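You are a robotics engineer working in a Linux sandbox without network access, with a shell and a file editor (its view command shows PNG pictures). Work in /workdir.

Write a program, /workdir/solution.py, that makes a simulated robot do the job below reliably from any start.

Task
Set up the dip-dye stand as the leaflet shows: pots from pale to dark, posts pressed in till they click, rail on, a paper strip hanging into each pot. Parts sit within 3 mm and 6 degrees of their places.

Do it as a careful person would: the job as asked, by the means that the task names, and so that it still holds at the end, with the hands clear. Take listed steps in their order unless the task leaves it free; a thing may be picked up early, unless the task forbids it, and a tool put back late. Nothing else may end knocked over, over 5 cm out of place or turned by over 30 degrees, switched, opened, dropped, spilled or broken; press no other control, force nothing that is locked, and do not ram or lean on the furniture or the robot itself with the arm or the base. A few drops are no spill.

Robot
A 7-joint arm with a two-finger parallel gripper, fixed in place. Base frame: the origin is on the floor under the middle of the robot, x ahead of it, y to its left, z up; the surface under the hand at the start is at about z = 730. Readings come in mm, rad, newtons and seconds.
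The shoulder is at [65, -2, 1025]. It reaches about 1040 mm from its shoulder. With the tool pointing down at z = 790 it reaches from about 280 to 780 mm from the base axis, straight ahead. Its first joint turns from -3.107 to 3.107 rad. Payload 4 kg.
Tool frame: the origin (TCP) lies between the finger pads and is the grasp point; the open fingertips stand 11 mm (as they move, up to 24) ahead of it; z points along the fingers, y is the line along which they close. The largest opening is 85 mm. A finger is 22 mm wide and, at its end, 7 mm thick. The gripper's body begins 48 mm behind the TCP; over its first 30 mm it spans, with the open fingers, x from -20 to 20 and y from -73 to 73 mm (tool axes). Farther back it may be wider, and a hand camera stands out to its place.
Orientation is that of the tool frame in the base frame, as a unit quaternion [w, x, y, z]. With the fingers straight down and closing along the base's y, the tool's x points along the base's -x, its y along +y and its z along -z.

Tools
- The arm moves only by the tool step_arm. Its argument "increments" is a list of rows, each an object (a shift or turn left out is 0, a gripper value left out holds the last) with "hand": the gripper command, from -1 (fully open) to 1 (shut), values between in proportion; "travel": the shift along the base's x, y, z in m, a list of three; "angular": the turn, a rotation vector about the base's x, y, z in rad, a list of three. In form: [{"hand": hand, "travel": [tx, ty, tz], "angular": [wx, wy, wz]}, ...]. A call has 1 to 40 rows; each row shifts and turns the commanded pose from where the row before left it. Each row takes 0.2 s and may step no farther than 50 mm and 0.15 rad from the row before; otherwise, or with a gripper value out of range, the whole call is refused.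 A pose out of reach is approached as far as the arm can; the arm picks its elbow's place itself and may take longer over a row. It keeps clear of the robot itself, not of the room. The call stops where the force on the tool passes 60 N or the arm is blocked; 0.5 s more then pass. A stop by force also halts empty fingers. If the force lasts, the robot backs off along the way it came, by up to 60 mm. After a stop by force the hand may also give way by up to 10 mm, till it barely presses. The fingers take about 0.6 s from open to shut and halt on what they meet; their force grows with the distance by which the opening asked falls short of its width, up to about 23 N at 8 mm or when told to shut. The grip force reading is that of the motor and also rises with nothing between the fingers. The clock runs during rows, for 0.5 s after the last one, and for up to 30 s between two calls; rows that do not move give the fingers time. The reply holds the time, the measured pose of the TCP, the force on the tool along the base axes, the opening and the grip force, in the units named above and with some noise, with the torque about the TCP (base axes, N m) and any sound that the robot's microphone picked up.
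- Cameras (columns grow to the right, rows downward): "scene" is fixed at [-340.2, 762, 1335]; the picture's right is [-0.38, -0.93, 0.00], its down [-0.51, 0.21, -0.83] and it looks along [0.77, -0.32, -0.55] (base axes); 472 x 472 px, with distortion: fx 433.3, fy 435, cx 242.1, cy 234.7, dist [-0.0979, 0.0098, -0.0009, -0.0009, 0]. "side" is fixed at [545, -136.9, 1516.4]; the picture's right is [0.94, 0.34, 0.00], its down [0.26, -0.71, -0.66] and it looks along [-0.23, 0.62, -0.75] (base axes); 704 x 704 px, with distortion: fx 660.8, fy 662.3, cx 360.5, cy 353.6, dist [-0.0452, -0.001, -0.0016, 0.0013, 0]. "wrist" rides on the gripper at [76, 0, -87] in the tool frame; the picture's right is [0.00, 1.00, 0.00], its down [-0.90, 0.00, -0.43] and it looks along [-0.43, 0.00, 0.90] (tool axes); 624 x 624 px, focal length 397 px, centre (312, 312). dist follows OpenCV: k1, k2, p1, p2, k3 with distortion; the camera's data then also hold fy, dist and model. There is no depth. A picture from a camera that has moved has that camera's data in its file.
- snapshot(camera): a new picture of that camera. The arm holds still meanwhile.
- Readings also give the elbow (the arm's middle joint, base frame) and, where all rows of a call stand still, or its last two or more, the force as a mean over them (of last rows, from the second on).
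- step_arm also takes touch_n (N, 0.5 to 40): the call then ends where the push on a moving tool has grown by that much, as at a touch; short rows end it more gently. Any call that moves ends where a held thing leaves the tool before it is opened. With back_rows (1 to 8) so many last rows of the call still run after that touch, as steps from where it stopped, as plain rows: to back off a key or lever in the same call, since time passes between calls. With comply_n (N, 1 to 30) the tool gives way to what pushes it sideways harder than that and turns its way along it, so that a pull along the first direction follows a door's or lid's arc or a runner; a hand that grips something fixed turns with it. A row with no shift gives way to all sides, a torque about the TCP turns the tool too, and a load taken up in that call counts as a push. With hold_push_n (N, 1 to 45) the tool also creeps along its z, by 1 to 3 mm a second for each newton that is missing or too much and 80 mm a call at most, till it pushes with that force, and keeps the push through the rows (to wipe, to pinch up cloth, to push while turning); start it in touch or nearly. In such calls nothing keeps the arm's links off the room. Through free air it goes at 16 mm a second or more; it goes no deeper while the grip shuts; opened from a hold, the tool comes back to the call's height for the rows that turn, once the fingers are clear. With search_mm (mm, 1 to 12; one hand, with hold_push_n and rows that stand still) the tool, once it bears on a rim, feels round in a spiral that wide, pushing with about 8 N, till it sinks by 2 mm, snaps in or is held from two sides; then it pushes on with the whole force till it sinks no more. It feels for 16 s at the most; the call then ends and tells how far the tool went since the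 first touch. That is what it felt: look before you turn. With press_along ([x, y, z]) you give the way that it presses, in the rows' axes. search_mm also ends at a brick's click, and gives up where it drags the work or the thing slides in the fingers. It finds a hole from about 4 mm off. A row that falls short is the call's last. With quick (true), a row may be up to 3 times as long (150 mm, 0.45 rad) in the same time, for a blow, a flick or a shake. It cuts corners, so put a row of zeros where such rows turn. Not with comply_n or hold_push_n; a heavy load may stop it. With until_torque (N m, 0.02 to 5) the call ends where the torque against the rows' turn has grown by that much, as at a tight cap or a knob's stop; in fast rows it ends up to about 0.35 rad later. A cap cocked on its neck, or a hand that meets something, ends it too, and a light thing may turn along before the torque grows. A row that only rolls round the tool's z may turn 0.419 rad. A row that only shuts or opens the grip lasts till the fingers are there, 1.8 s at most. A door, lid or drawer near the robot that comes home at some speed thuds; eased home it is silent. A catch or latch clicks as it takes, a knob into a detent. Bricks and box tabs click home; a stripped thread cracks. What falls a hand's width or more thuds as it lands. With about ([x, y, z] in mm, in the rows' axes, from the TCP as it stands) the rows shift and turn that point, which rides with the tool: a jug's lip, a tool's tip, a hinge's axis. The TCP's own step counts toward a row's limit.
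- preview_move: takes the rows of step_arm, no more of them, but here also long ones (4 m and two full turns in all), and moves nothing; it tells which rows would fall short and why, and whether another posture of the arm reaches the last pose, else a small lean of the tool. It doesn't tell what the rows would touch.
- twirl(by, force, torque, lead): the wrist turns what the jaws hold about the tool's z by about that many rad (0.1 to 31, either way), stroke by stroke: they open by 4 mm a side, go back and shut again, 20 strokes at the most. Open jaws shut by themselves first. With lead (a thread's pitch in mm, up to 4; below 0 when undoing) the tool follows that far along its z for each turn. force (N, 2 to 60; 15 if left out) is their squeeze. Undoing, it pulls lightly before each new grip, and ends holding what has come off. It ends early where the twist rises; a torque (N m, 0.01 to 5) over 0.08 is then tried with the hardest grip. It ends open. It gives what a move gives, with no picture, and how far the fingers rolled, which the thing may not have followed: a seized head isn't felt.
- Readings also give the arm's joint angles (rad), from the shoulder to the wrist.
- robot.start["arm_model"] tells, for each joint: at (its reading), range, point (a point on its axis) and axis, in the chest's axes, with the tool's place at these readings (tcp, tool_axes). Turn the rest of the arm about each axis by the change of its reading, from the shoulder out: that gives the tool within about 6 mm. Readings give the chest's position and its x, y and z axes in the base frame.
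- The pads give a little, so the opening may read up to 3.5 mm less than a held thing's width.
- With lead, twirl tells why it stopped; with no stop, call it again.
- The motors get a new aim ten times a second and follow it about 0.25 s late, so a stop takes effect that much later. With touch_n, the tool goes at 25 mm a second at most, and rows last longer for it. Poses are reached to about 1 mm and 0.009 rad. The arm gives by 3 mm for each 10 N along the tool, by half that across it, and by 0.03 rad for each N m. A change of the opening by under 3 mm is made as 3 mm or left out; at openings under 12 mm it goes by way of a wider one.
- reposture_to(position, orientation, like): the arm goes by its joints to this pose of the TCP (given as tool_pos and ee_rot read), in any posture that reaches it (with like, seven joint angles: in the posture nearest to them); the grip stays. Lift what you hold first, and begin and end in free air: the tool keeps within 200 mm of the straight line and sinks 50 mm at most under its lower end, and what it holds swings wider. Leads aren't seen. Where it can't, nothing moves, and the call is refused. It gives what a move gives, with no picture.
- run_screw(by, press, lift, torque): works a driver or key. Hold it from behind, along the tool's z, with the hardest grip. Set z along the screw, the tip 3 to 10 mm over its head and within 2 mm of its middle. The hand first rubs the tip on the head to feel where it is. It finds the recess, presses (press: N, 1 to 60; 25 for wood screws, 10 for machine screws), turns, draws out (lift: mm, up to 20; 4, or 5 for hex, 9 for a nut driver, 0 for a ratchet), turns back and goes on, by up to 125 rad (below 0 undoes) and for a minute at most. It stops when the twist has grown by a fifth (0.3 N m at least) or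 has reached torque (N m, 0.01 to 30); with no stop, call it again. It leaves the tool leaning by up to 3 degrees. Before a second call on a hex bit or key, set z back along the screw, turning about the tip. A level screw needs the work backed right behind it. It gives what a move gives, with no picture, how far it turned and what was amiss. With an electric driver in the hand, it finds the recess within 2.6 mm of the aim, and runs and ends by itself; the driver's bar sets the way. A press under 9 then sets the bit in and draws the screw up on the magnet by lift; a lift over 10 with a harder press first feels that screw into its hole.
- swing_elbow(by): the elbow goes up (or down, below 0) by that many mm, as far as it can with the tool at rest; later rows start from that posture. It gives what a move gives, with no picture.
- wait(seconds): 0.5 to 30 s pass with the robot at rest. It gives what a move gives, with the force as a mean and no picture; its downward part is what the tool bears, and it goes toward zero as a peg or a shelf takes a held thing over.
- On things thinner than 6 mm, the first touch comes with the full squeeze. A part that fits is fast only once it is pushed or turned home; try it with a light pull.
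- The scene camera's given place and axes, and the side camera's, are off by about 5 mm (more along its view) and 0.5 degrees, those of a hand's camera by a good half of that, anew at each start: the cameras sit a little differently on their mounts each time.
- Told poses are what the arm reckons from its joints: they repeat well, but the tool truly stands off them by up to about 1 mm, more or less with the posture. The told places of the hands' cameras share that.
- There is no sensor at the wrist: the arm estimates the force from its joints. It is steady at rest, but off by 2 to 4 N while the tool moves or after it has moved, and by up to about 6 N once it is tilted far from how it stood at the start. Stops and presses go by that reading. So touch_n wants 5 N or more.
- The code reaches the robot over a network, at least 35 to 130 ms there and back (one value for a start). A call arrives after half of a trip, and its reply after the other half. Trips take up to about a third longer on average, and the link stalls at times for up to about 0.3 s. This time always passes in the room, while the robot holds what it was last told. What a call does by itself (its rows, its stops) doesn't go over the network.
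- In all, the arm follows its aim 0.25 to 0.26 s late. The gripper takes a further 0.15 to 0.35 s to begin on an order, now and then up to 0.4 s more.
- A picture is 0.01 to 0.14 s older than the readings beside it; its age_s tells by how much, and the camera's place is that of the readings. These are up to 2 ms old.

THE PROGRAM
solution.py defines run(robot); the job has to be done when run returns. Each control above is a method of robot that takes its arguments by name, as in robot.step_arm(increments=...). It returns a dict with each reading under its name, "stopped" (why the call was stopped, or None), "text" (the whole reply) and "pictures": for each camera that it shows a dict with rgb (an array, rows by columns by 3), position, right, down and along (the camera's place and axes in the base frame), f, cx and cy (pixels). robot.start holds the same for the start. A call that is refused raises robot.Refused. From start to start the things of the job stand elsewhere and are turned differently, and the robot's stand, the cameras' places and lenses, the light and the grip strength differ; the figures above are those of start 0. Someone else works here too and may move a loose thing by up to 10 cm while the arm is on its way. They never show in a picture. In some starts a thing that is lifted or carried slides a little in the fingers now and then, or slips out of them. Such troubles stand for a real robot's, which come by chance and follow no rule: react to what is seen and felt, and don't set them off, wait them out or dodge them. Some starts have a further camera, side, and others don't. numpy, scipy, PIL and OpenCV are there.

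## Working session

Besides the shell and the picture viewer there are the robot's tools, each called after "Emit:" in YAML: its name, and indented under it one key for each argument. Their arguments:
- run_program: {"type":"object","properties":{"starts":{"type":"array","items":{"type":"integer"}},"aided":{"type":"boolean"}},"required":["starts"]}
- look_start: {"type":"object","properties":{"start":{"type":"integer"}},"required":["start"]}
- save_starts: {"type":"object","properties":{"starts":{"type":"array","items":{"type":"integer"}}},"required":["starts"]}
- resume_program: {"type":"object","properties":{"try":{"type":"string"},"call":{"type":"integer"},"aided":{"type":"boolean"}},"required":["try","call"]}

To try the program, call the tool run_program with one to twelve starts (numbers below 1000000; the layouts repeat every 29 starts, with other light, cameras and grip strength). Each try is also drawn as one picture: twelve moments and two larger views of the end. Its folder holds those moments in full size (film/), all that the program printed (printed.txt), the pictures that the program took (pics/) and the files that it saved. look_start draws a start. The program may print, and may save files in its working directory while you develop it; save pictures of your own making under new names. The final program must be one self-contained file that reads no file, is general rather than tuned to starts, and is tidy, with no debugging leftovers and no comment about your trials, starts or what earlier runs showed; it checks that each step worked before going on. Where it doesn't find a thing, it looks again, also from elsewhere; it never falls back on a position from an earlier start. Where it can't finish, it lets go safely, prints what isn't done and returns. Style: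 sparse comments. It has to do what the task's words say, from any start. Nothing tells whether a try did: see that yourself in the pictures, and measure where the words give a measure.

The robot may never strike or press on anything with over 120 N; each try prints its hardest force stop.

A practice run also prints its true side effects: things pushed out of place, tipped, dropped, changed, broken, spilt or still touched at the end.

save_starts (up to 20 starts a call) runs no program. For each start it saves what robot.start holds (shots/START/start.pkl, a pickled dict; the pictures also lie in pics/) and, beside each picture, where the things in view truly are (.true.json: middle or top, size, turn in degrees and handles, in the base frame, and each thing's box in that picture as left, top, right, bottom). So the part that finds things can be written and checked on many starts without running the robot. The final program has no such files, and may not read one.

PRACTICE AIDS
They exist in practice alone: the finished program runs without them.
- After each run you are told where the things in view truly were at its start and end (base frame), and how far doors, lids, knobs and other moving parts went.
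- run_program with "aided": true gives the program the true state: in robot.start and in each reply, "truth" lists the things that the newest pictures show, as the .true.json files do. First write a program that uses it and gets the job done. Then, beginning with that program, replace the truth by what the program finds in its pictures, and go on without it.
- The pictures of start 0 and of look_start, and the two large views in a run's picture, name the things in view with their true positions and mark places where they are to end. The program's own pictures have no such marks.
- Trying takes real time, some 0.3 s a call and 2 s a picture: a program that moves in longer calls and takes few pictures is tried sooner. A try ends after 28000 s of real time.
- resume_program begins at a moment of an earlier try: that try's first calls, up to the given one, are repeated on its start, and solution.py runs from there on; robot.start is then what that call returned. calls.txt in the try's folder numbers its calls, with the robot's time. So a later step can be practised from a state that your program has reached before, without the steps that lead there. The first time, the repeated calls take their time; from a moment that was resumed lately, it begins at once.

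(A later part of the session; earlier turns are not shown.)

View /workdir/pics/m_scene_0.png

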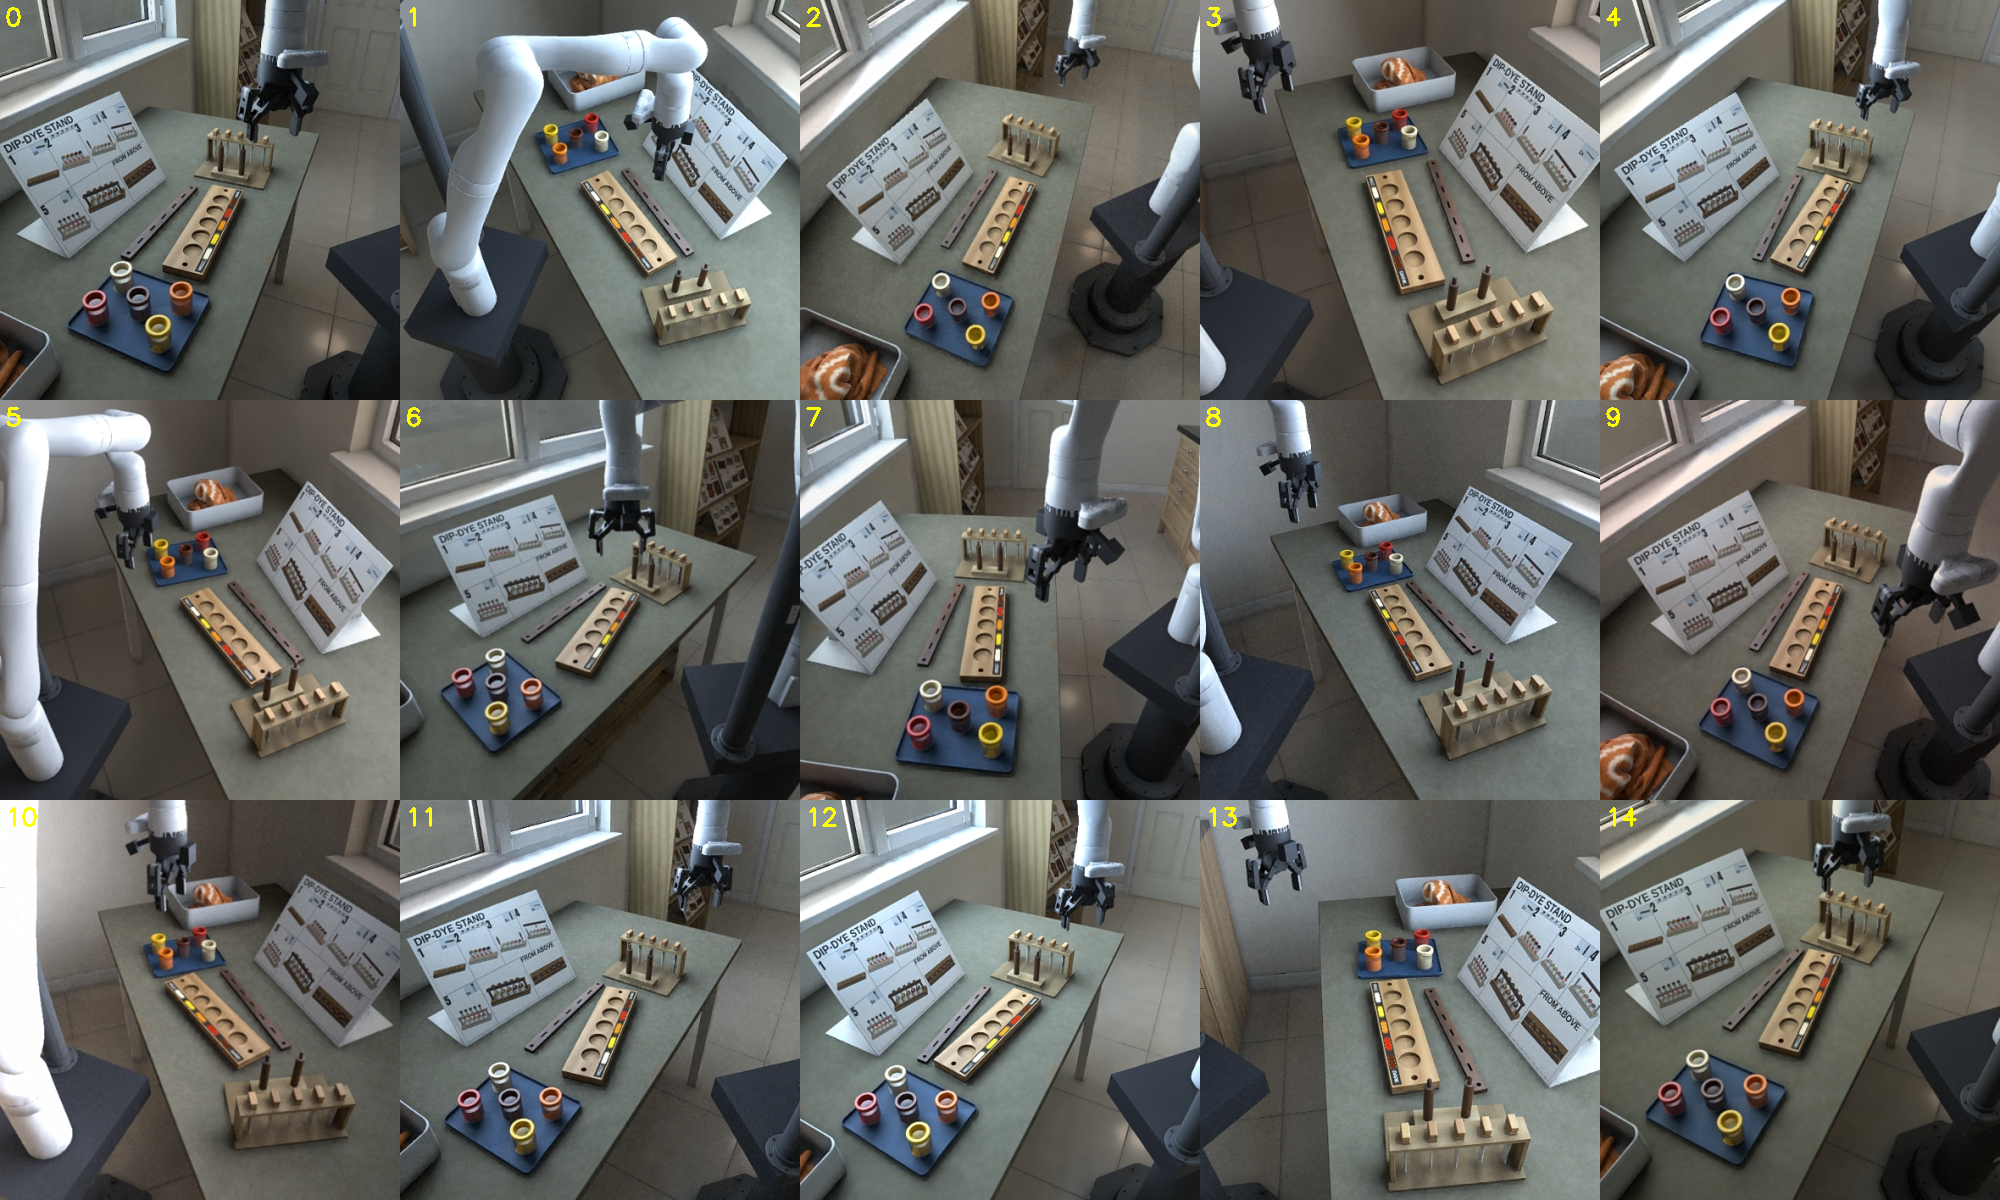

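View /workdir/pics/m_wrist_0.png

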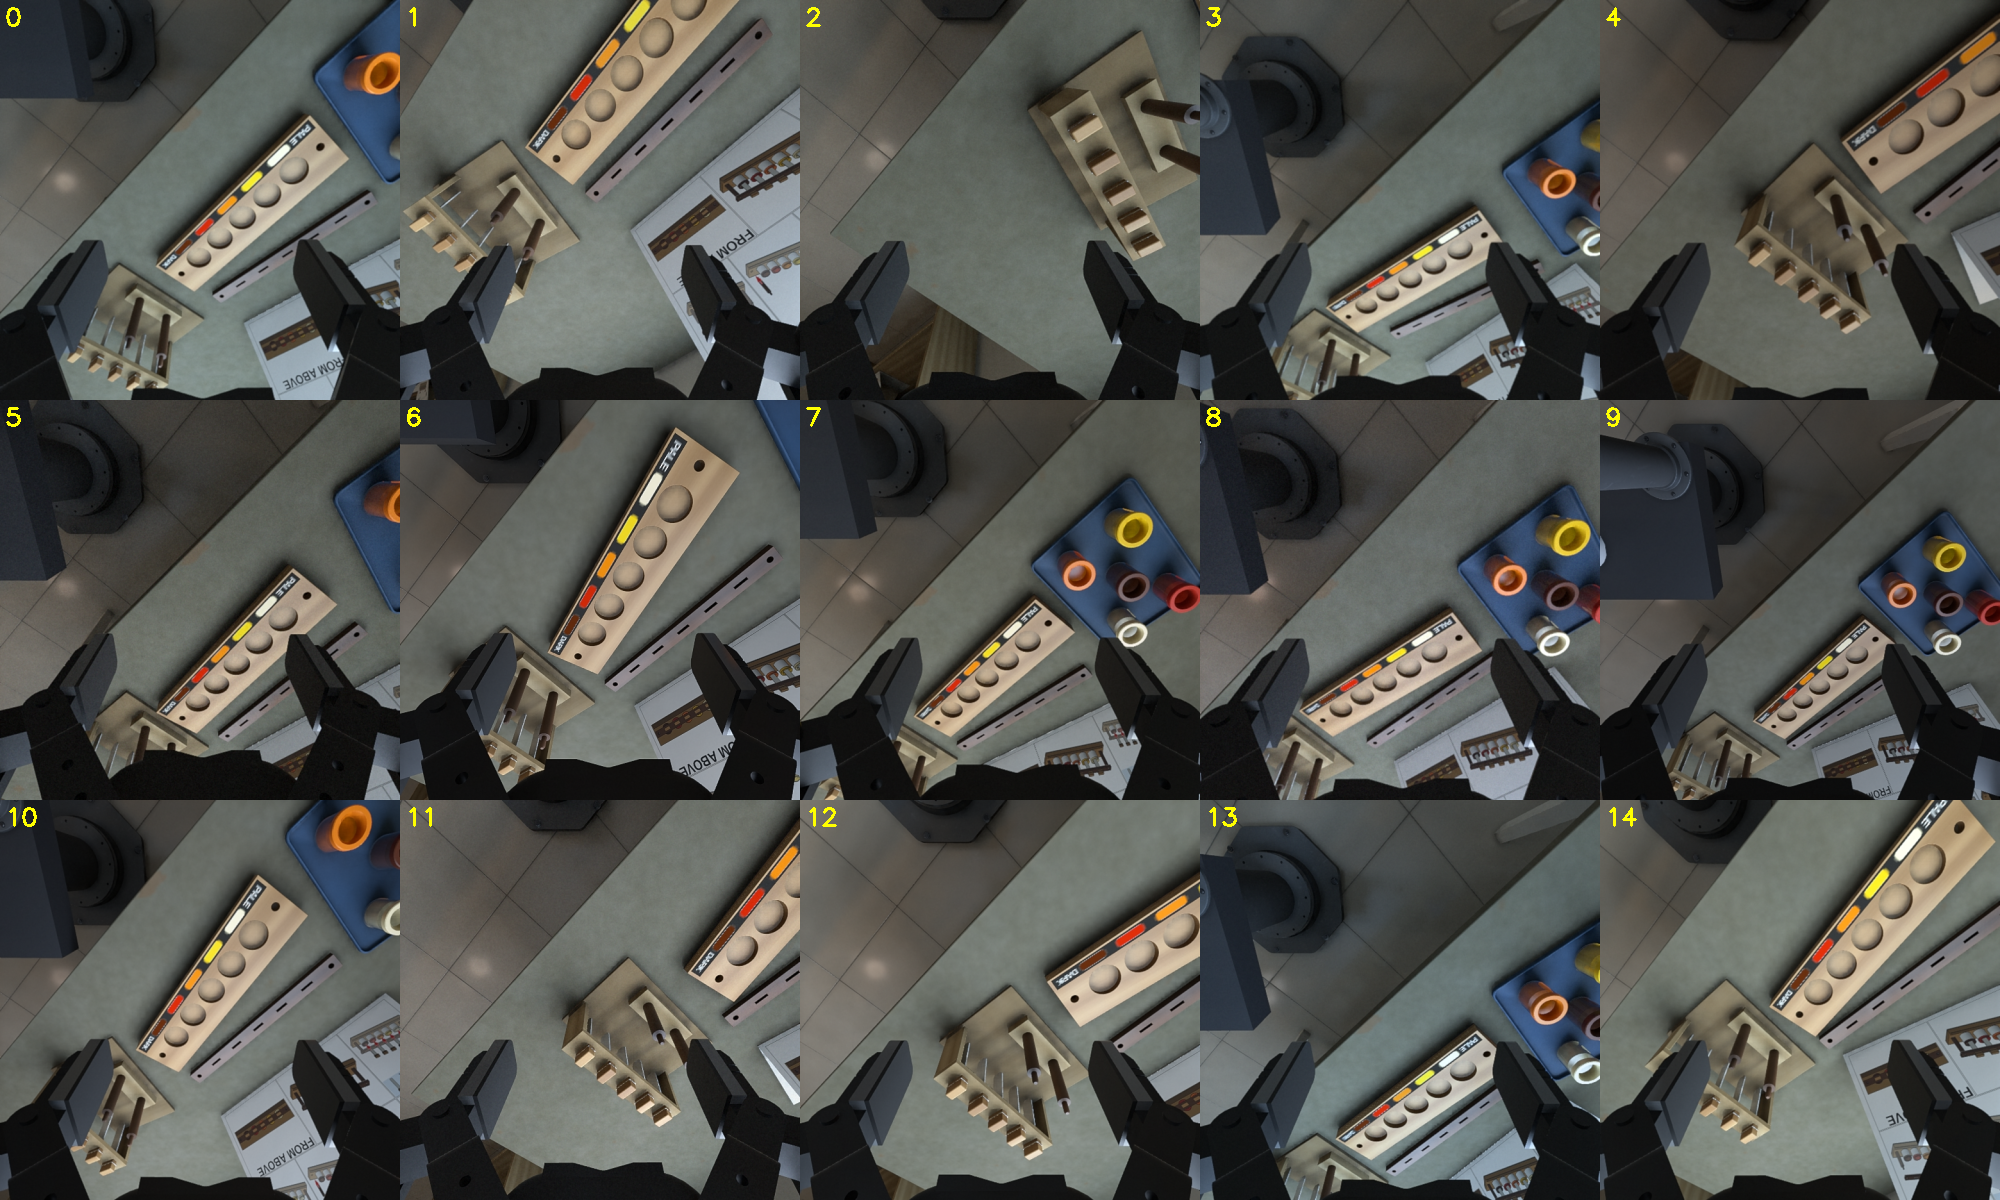

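```bash
cd /workdir; cat > lib0.py <<'E'
import numpy as np, cv2, pickle
from scipy.spatial.transform import Rotation as Rot

def down(yaw, pitch=0.0):
    c, s = np.cos(yaw), np.sin(yaw)
    R = np.array([[-c, -s, 0], [-s, c, 0], [0, 0, -1.0]])
    return R @ Rot.from_rotvec([0, -pitch, 0]).as_matrix()

class Arm:
    def __init__(s, robot):
        s.r = robot; s.take(robot.start); s.cp = s.p.copy(); s.cR = s.R.copy(); s.n = 0
    def take(s, o):
        s.o = o; s.p = np.array(o['tool_pos']); q = o['ee_rot']
        s.R = Rot.from_quat([q[1], q[2], q[3], q[0]]).as_matrix()
        return o
    def go(s, p, R=None, hand=None, v=45, w=0.14, **kw):
        R = s.R if R is None else R
        d = np.array(p, float) - s.p; rv = Rot.from_matrix(R @ s.R.T).as_rotvec()
        n = int(max(1, np.ceil(np.linalg.norm(d) / v), np.ceil(np.linalg.norm(rv) / w)))
        row = {'travel': list(d / n / 1000), 'angular': list(rv / n)}
        if hand is not None: row['hand'] = hand
        o = s.take(s.r.step_arm(increments=[row] * n, **kw))
        print('go', np.round(p, 1), '->', s.p, np.round(np.degrees(Rot.from_matrix(R @ s.R.T).as_rotvec()), 2), o['stopped'], o['ft_force'], o['joint angles'], list(o['pictures']))
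        return o
    def snap(s, name, cam='wrist'):
        o = s.r.snapshot(camera=cam)
        pic = o['pictures'][cam]
        pickle.dump(o, open(name + '.pkl', 'wb'))
        return pic
E
cat lib0.py > solution.py; cat >> solution.py <<'E'

def run(robot):
    a = Arm(robot)
    T = {}
    for t in robot.start['truth']: T.setdefault(t['name'], []).append(t)
    d = np.radians
    def aim(target, yaw, pitch, dist):
        R = down(yaw, pitch)
        cam = np.array(target) - dist * (R @ np.array([-0.43, 0, 0.903]))
        return cam - R @ np.array([76, 0, -87.]), R
    L = np.array(T['dip stand leaflet'][0]['centre'])
    o = a.go(*aim(L + [0, 0, 30], d(46), d(25), 360)); print(o['text'])
    a.snap('leaf')
    u = np.array([np.cos(d(-44)), np.sin(d(-44)), 0])
    a.go(*aim(L + [0, 0, 30] + 100 * u, d(46), d(25), 250)); a.snap('leaf2')
    a.go(*aim(L + [0, 0, 30] - 100 * u, d(46), d(25), 250)); a.snap('leaf3')
    B = np.array(T['dip stand base'][0]['centre'])
    a.go(*aim(B + [20, 20, 0], d(48), d(-25), 300)); a.snap('base')
    a.go(*aim(B + 120 * u + [20, 20, 0], d(48), d(-10), 190)); a.snap('base2')
    H = np.array(T['strip holder'][0]['centre'])
    a.go(a.p + [0, 0, 100])
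    a.go(*aim(H + [0, 0, 30], d(-59), d(0), 260)); a.snap('hold')
    a.go(*aim(H + [0, 0, 30], d(-59), d(30), 260)); a.snap('hold2')
    a.go(*aim(H + [0, 0, 30], d(31), d(20), 260)); a.snap('hold3')
    a.go(*aim(H + [0, 0, 30], d(31), d(-25), 260)); a.snap('hold4')
    P = np.array(T['brown dye pot'][0]['centre'])
    a.go(a.p + [0, 0, 50])
    a.go(*aim(P, d(80), d(0), 270)); a.snap('pots')
    a.go(*aim(P, d(80), d(30), 250)); a.snap('pots2')
E
```

```text
(no output)
```

Emit:
run_program:
  starts: [1]
  aided: true

```text
start 1: the program ran to its end; ended at 32 s after 24 calls; force stops 0; side effects: none; picture: runs/003_start1/film.png
truly, at the start (base frame, mm): dip stand base middle [354.0, 354.0, 743.0], turned -42.0 degrees; cream dye pot middle [198.0, 613.0, 762.0], turned -51.0 degrees; yellow dye pot middle [33.0, 594.0, 762.0], turned -51.0 degrees; orange dye pot middle [90.0, 524.0, 762.0], turned -51.0 degrees; red dye pot middle [141.0, 683.0, 762.0], turned -51.0 degrees; brown dye pot middle [115.0, 604.0, 762.0], turned -51.0 degrees; slotted rail middle [424.0, 421.0, 736.0], turned -44.0 degrees; paper strip middle [540.0, 67.0, 796.0], turned -59.0 degrees; paper strip middle [576.0, 89.0, 796.0], turned -59.0 degrees; paper strip middle [612.0, 110.0, 796.0], turned -59.0 degrees; paper strip middle [648.0, 132.0, 796.0], turned -59.0 degrees; paper strip middle [684.0, 154.0, 796.0], turned -59.0 degrees; rail post middle [534.0, 172.0, 799.0], turned -59.0 degrees; rail post middle [594.0, 208.0, 799.0], turned -59.0 degrees; dip stand leaflet middle [539.0, 589.0, 863.0], turned -44.0 degrees; strip holder middle [589.0, 149.0, 780.0], turned -59.0 degrees
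truly, at the end (base frame, mm): dip stand base middle [354.0, 354.0, 743.0], turned -42.0 degrees; cream dye pot middle [198.0, 613.0, 762.0], turned -51.0 degrees; yellow dye pot middle [33.0, 594.0, 762.0], turned -51.0 degrees; orange dye pot middle [90.0, 524.0, 762.0], turned -51.0 degrees; red dye pot middle [141.0, 683.0, 762.0], turned -51.0 degrees; brown dye pot middle [115.0, 604.0, 762.0], turned -51.0 degrees; slotted rail middle [424.0, 421.0, 736.0], turned -44.0 degrees; paper strip middle [540.0, 67.0, 796.0], turned -59.0 degrees; paper strip middle [576.0, 89.0, 796.0], turned -59.0 degrees; paper strip middle [612.0, 110.0, 796.0], turned -59.0 degrees; paper strip middle [648.0, 132.0, 796.0], turned -59.0 degrees; paper strip middle [684.0, 154.0, 796.0], turned -59.0 degrees; rail post middle [534.0, 172.0, 799.0], turned -59.0 degrees; rail post middle [594.0, 208.0, 799.0], turned -59.0 degrees; dye tray middle [115.0, 604.0, 736.0], turned -51.0 degrees; orange t-shirt middle [69.0, 922.0, 766.0], its own corners (two of the hem, then the upper outer ends) [[128.0, 869.0, 735.0], [71.0, 914.0, 735.0], [104.0, 1026.0, 735.0], [53.0, 829.0, 735.0]], the middle of its top edge [26.0, 998.0, 739.0], 21% lying open
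go [ 419.5  465.2 1075.5] -> [ 419.   465.3 1075.1] [ 0.13  0.17 -0.04] None [-1.3, 0.4, 0.4] [0.757, 0.382, -0.283, 1.396, 0.234, 0.956, 2.854] []
clock: 2.0
tool_pos: [419.0, 465.3, 1075.1]
ee_rot: [0.2, -0.382, 0.898, 0.083]
ft_force: [-1.3, 0.4, 0.4]
wrist_torque: [-0.11, -0.22, 0.06]
width: 85.2
finger_force: 0.1
joint angles: [0.757, 0.382, -0.283, 1.396, 0.234, 0.956, 2.854]
elbow: [176.9, 102.9, 1416.0]
joints allow a turn about the tool's z of: [6.283, -0.698]
chest position: [0.0, -0.0, 1024.8]
chest axes: [[1.0, 0.0, 0.0], [0.0, 1.0, 0.0], [0.0, 0.0, 1.0]]
go [ 550.4  456.8 1005.4] -> [ 549.9  457.3 1007. ] [-0.27 -0.15  0.11] None [-1.4, 2.4, -1.6] [0.494, 0.644, -0.45, 1.234, 0.337, 0.888, 2.981] []
go [ 406.5  595.7 1005.4] -> [ 406.6  596.3 1005.8] [ 0.3  -0.06  0.26] None [0.9, 0.0, 0.1] [0.922, 0.693, -0.367, 1.124, 0.464, 0.984, 2.594] []
go [393.9 396.1 932.1] -> [394.6 395.5 930.9] [-0.42 -0.22  0.01] None [-1.8, -1.1, -0.4] [0.717, 0.974, -0.408, 0.819, 0.255, 1.824, 2.962] []
go [466.4 297.4 827.3] -> [465.5 296.9 827.3] [ 0.28  0.07 -0.11] None [-3.6, -0.4, 0.0] [0.33, 0.897, -0.614, 1.386, 0.517, 1.204, 2.946] []
go [465.5 296.9 927.3] -> [465.8 297.3 927. ] [-0.09  0.21 -0.01] None [0.6, 1.0, -2.3] [0.318, 0.78, -0.667, 1.264, 0.454, 1.428, 3.0] []
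go [570.6 179.7 957.8] -> [571.6 179.1 958.5] [-0.26  0.01  0.08] None [-3.2, 0.2, 0.4] [0.209, 0.632, -0.225, 1.271, 0.136, 1.251, 1.676] []
go [535.  238.9 920.1] -> [533.7 239.6 919.1] [0.03 0.23 0.13] None [-3.1, 0.3, -0.9] [0.749, 0.702, -0.012, 1.403, 0.56, 1.218, 1.103] []
go [516.8 105.6 936.6] -> [517.3 104.9 937.5] [ 0.1  -0.13 -0.09] None [-1.3, 0.6, -1.5] [-0.604, 0.518, -1.045, 1.923, 0.606, 0.667, 2.951] []
go [614.7 164.5 959.1] -> [602.7 158.8 956.4] [-2.37  4.36 -0.4 ] None [-0.8, -0.4, -1.8] [0.106, 1.152, -1.126, 0.567, 0.96, 2.049, 3.063] []
go [ 602.7  158.8 1006.4] -> [601.4 158.9 964.2] [-0.2   0.57  0.49] None [-0.7, -0.4, -1.4] [0.103, 1.138, -1.126, 0.572, 0.953, 2.051, 3.053] []
go [108.  564.5 918.8] -> [109.  562.6 920. ] [-0.01 -0.16 -0.34] None [0.6, 0.7, 1.3] [0.981, 1.023, -1.241, 1.218, 0.942, 1.489, 2.464] []
go [ 98.2 508.8 866.4] -> [ 97.8 509.1 865.5] [ 0.19 -0.25  0.27] None [-0.8, 1.9, -0.4] [0.831, 0.757, -1.061, 2.086, 1.621, 0.717, 1.578] []
```

```bash
cd /workdir; ls runs/003_start1 runs/003_start1/pics; cat runs/003_start1/calls.txt | head; python3 -c "
import cv2,glob
fs=sorted(glob.glob('runs/003_start1/pics/*wrist.png'))
print(fs)
ims=[cv2.imread(f) for f in fs]
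import numpy as np
cv2.imwrite('pics/a.png',np.hstack(ims[-11:-8]))
cv2.imwrite('pics/b.png',np.vstack([np.hstack(ims[-8:-6]),np.hstack(ims[-2:])]))
cv2.imwrite('pics/c.png',np.vstack([np.hstack(ims[-6:-4]),np.hstack(ims[-4:-2])]))
"
```

```text
runs/003_start1:
base.pkl
base2.pkl
calls.txt
film
film.png
hold.pkl
hold2.pkl
hold3.pkl
hold4.pkl
leaf.pkl
leaf2.pkl
leaf3.pkl
pics
pots.pkl
pots2.pkl
printed.txt
solution.py

runs/003_start1/pics:
000_scene.json
000_scene.png
000_side.json
000_side.png
000_wrist.json
000_wrist.png
002_wrist.json
002_wrist.png
004_wrist.json
004_wrist.png
007_wrist.json
007_wrist.png
009_wrist.json
009_wrist.png
011_wrist.json
011_wrist.png
015_wrist.json
015_wrist.png
018_wrist.json
018_wrist.png
020_wrist.json
020_wrist.png
023_wrist.json
023_wrist.png
027_wrist.json
027_wrist.png
029_wrist.json
029_wrist.png
1 2.0 s step_arm
2 2.1 s snapshot
3 4.3 s step_arm
4 4.4 s snapshot
5 6.0 s step_arm
6 6.1 s snapshot
7 8.9 s step_arm
8 8.9 s snapshot
9 10.5 s step_arm
10 10.5 s snapshot
['runs/003_start1/pics/000_wrist.png', 'runs/003_start1/pics/002_wrist.png', 'runs/003_start1/pics/004_wrist.png', 'runs/003_start1/pics/007_wrist.png', 'runs/003_start1/pics/009_wrist.png', 'runs/003_start1/pics/011_wrist.png', 'runs/003_start1/pics/015_wrist.png', 'runs/003_start1/pics/018_wrist.png', 'runs/003_start1/pics/020_wrist.png', 'runs/003_start1/pics/023_wrist.png', 'runs/003_start1/pics/027_wrist.png', 'runs/003_start1/pics/029_wrist.png']
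```

View /workdir/pics/a.png

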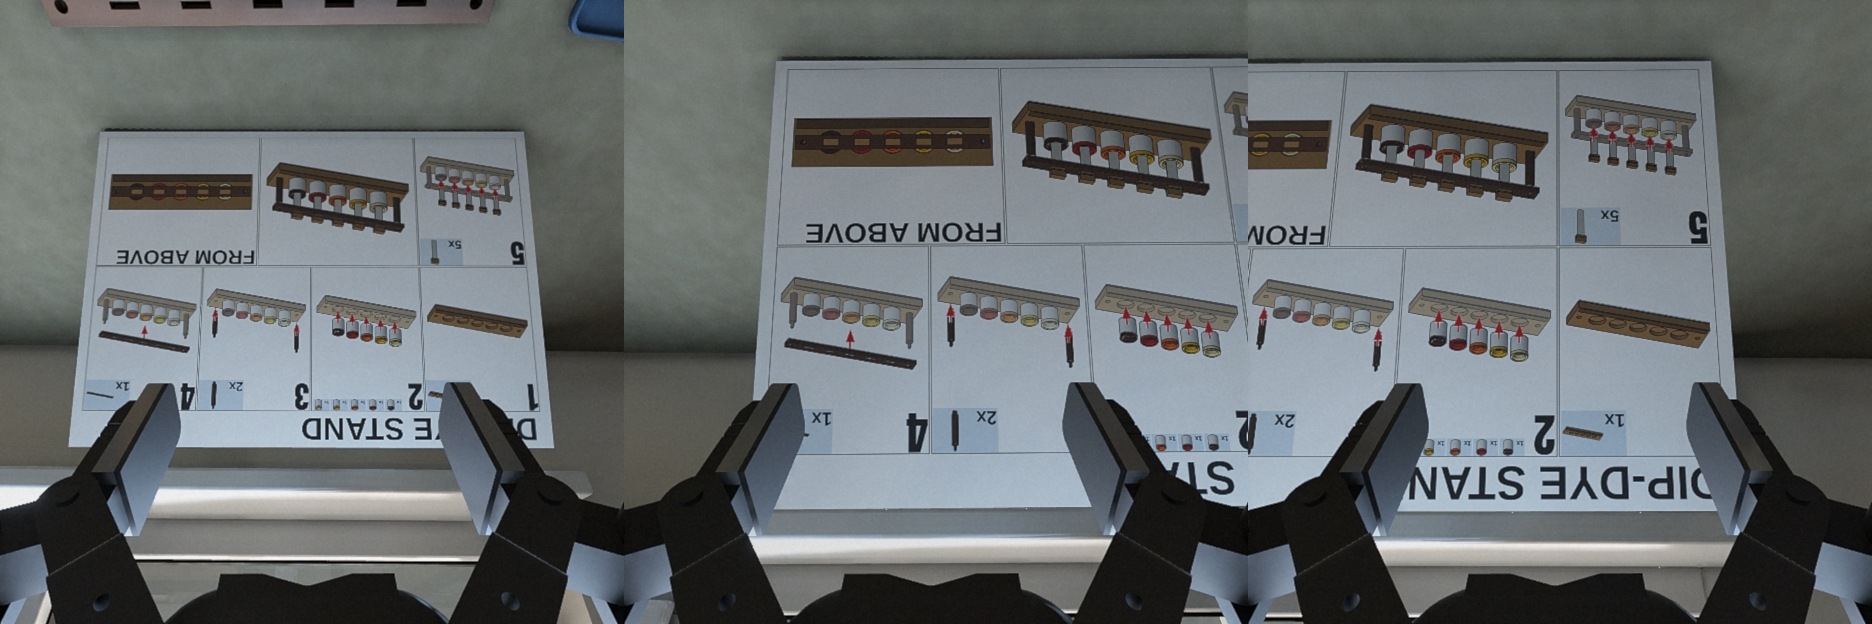

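View /workdir/pics/b.png

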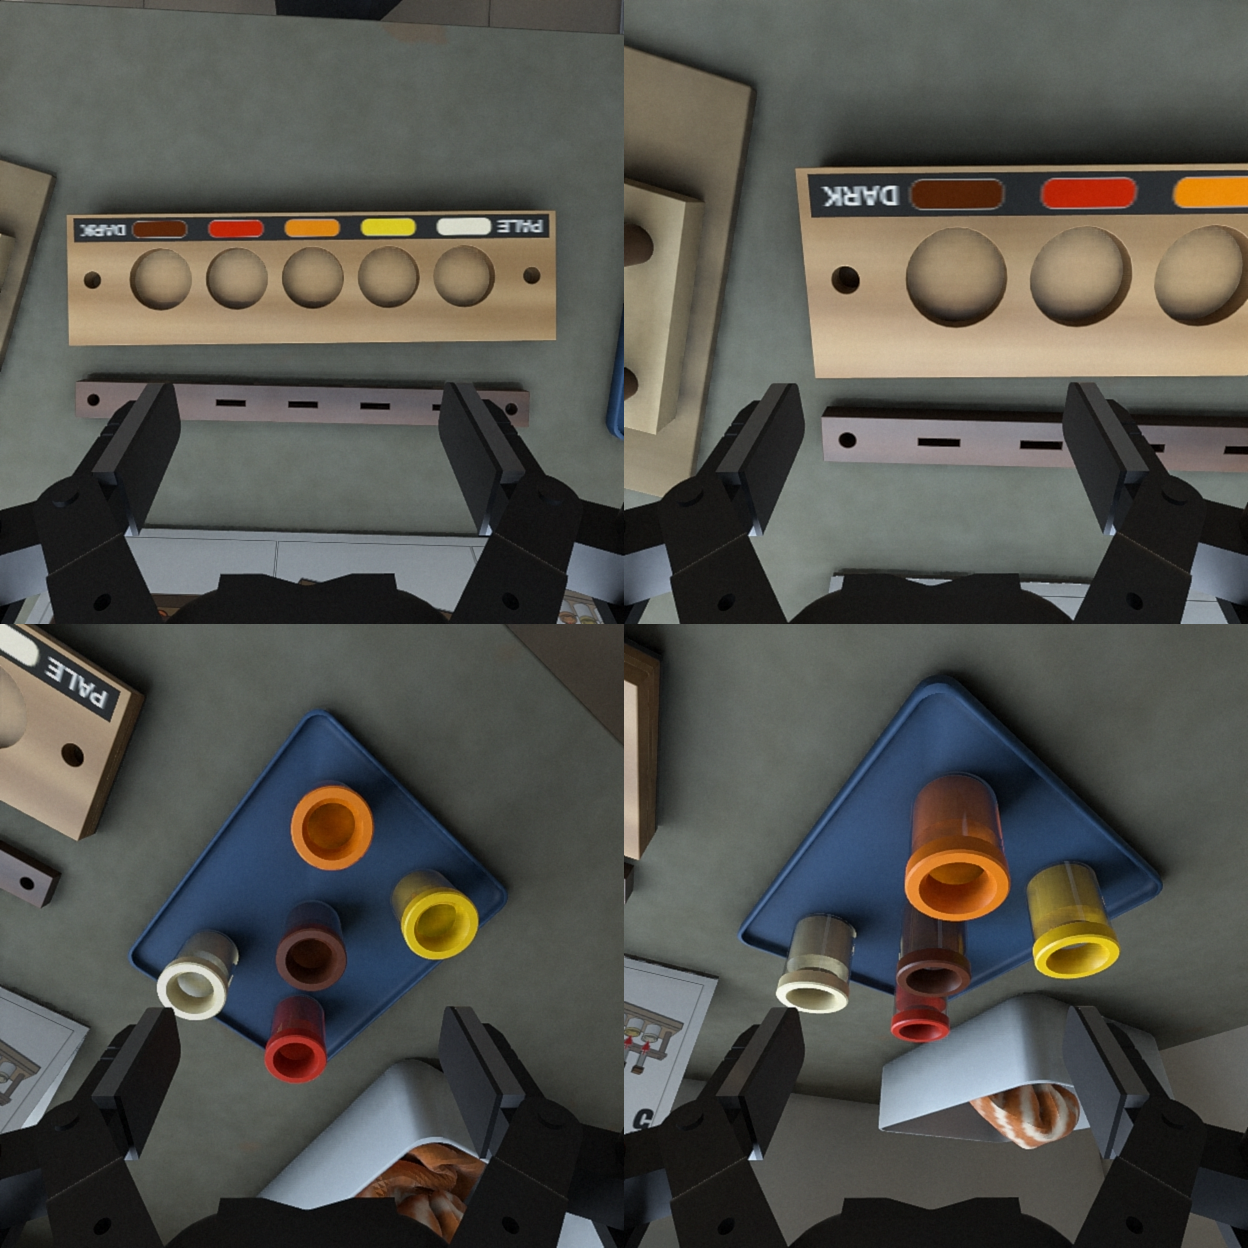

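View /workdir/pics/c.png

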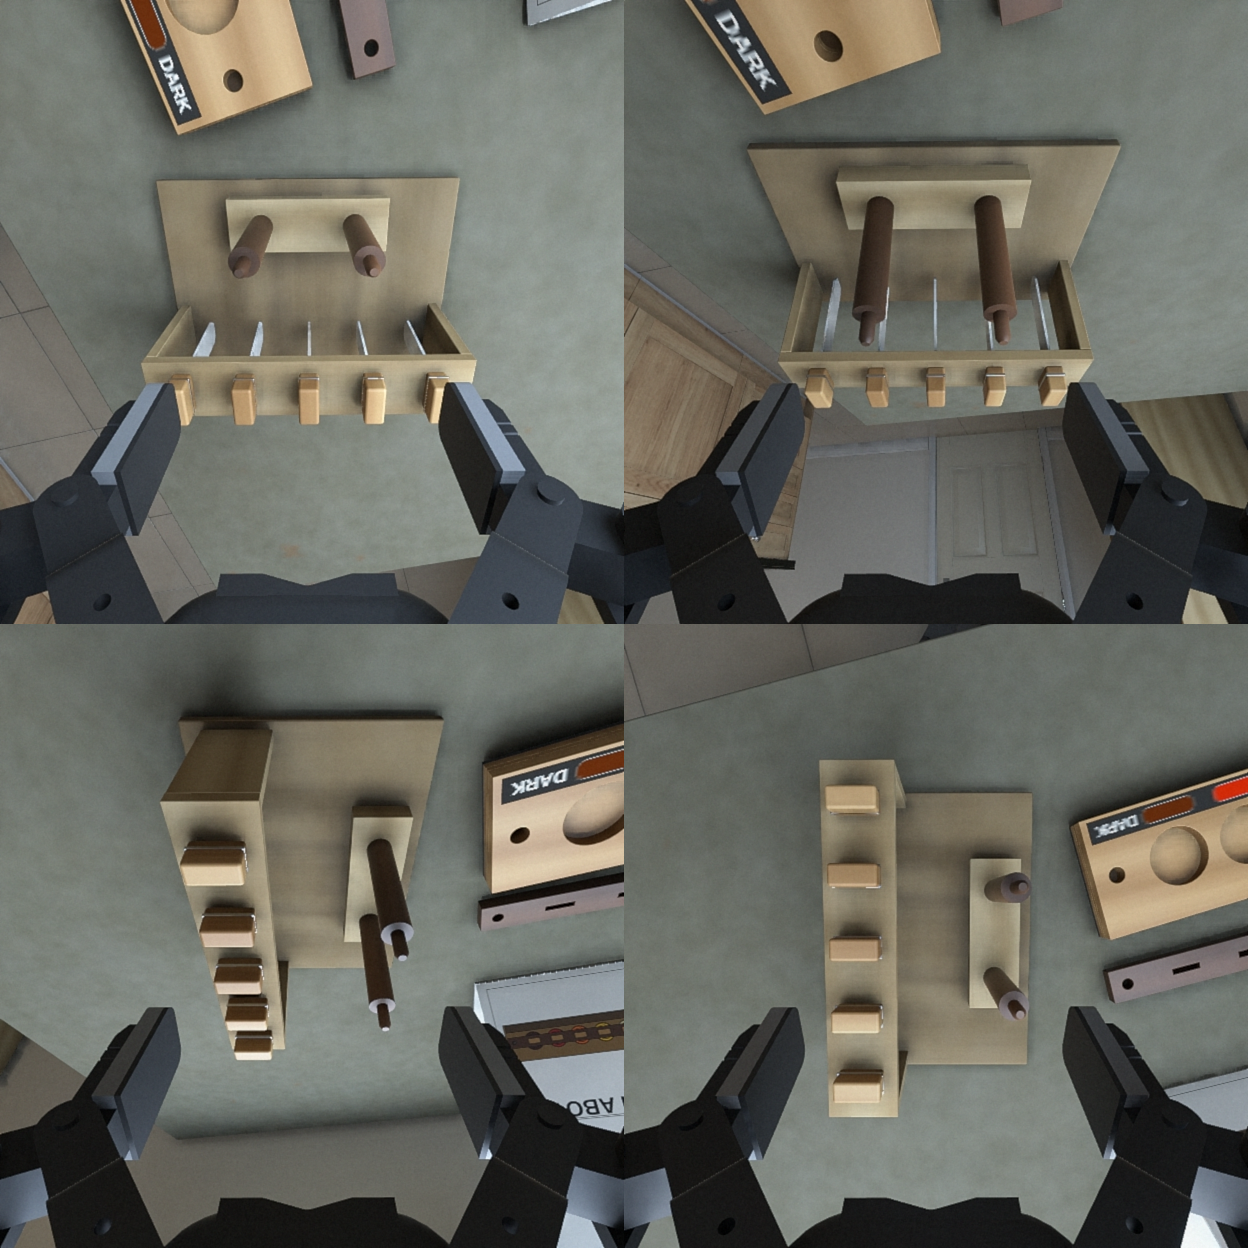

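```bash
cd /workdir; cat > dev.py <<'E'
import numpy as np, cv2, pickle, json
def load(f): return pickle.load(open(f,'rb'))
def loadpic(f):
    d=json.load(open(f.replace('.png','.json')))
    for k in ('position','right','down','along','dist'):
        if k in d: d[k]=np.array(d[k],float)
    d['rgb']=cv2.imread(f)[:,:,::-1].copy()
    return d
def proj(pic,P):
    d=np.asarray(P,float)-pic['position']
    z=d@pic['along']; x=d@pic['right']/z; y=d@pic['down']/z
    if 'dist' in pic:
        k1,k2,p1,p2,k3=pic['dist']; r2=x*x+y*y; g=1+k1*r2+k2*r2**2+k3*r2**3
        x,y=x*g+2*p1*x*y+p2*(r2+2*x*x),y*g+p1*(r2+2*y*y)+2*p2*x*y
    return np.stack([pic['f']*x+pic['cx'],pic.get('fy',pic['f'])*y+pic['cy']],-1)
def ray(pic,uv):
    uv=np.asarray(uv,float)
    return pic['along']+((uv[...,0:1]-pic['cx'])*pic['right']+(uv[...,1:2]-pic['cy'])*pic['down'])/pic['f']
def onz(pic,uv,z):
    r=ray(pic,uv); return pic['position']+r*((z-pic['position'][2])/r[...,2:3])
def rect(pic,c,ex,ey,w,h,s=4,grid=10):
    xs=(np.arange(int(w*s))-w*s/2+.5)/s; ys=(np.arange(int(h*s))-h*s/2+.5)/s
    P=np.array(c,float)+xs[None,:,None]*np.array(ex)+(-ys[:,None,None])*np.array(ey)
    uv=proj(pic,P).astype(np.float32)
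    im=cv2.remap(pic['rgb'][:,:,::-1].copy(),uv[...,0],uv[...,1],cv2.INTER_CUBIC)
    if grid:
        for x in range(-int(w/2/grid)*grid,int(w/2)+1,grid):
            X=int((x+w/2)*s); cv2.line(im,(X,0),(X,8),(0,255,0),1)
            if x%(2*grid)==0: cv2.putText(im,str(x),(X-10,20),0,.35,(0,255,0),1)
        for y in range(-int(h/2/grid)*grid,int(h/2)+1,grid):
            Y=int((-y+h/2)*s); cv2.line(im,(0,Y),(8,Y),(0,255,0),1); cv2.putText(im,str(y),(10,Y+4),0,.35,(0,255,0),1)
    return im
def ax(deg):
    a=np.radians(deg); return np.array([np.cos(a),np.sin(a),0]),np.array([-np.sin(a),np.cos(a),0])
E
python3 - <<'E'
from dev import *
R='runs/003_start1/'
g=lambda n:load(R+n+'.pkl')['pictures']['wrist']
im=g('leaf2')['rgb'][::-1,::-1,::-1]
cv2.imwrite('pics/a.png',cv2.resize(im[170:580,0:480],None,fx=3,fy=3,interpolation=cv2.INTER_CUBIC))
u,v=ax(-42)
a=rect(g('base'),[354,354,756],u,v,400,120,4)
u,v=ax(-44)
b=rect(g('base'),[424,421,742],u,v,400,60,4)
c=rect(g('base2'),[424,421,742],u,v,400,60,4)
cv2.imwrite('pics/b.png',np.vstack([a,b,c]))
for n in ['base','hold']: print({k:v for k,v in g(n).items() if k!='rgb'})
E
```

```text
{'position': array([ 373.4,  370.4, 1040.6]), 'right': array([-0.7418,  0.6706,  0.0087]), 'down': array([0.6707, 0.7417, 0.0137]), 'along': array([ 0.0027,  0.016 , -0.9999]), 'f': 397.1, 'cx': 312.0, 'cy': 312.0, 'age_s': 0.044}
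{'position': array([ 532.9,  245.2, 1044.4]), 'right': array([0.8587, 0.5125, 0.0017]), 'down': array([ 0.4626, -0.7765,  0.4278]), 'along': array([ 0.2206, -0.3666, -0.9038]), 'f': 397.1, 'cx': 312.0, 'cy': 312.0, 'age_s': 0.043}
```

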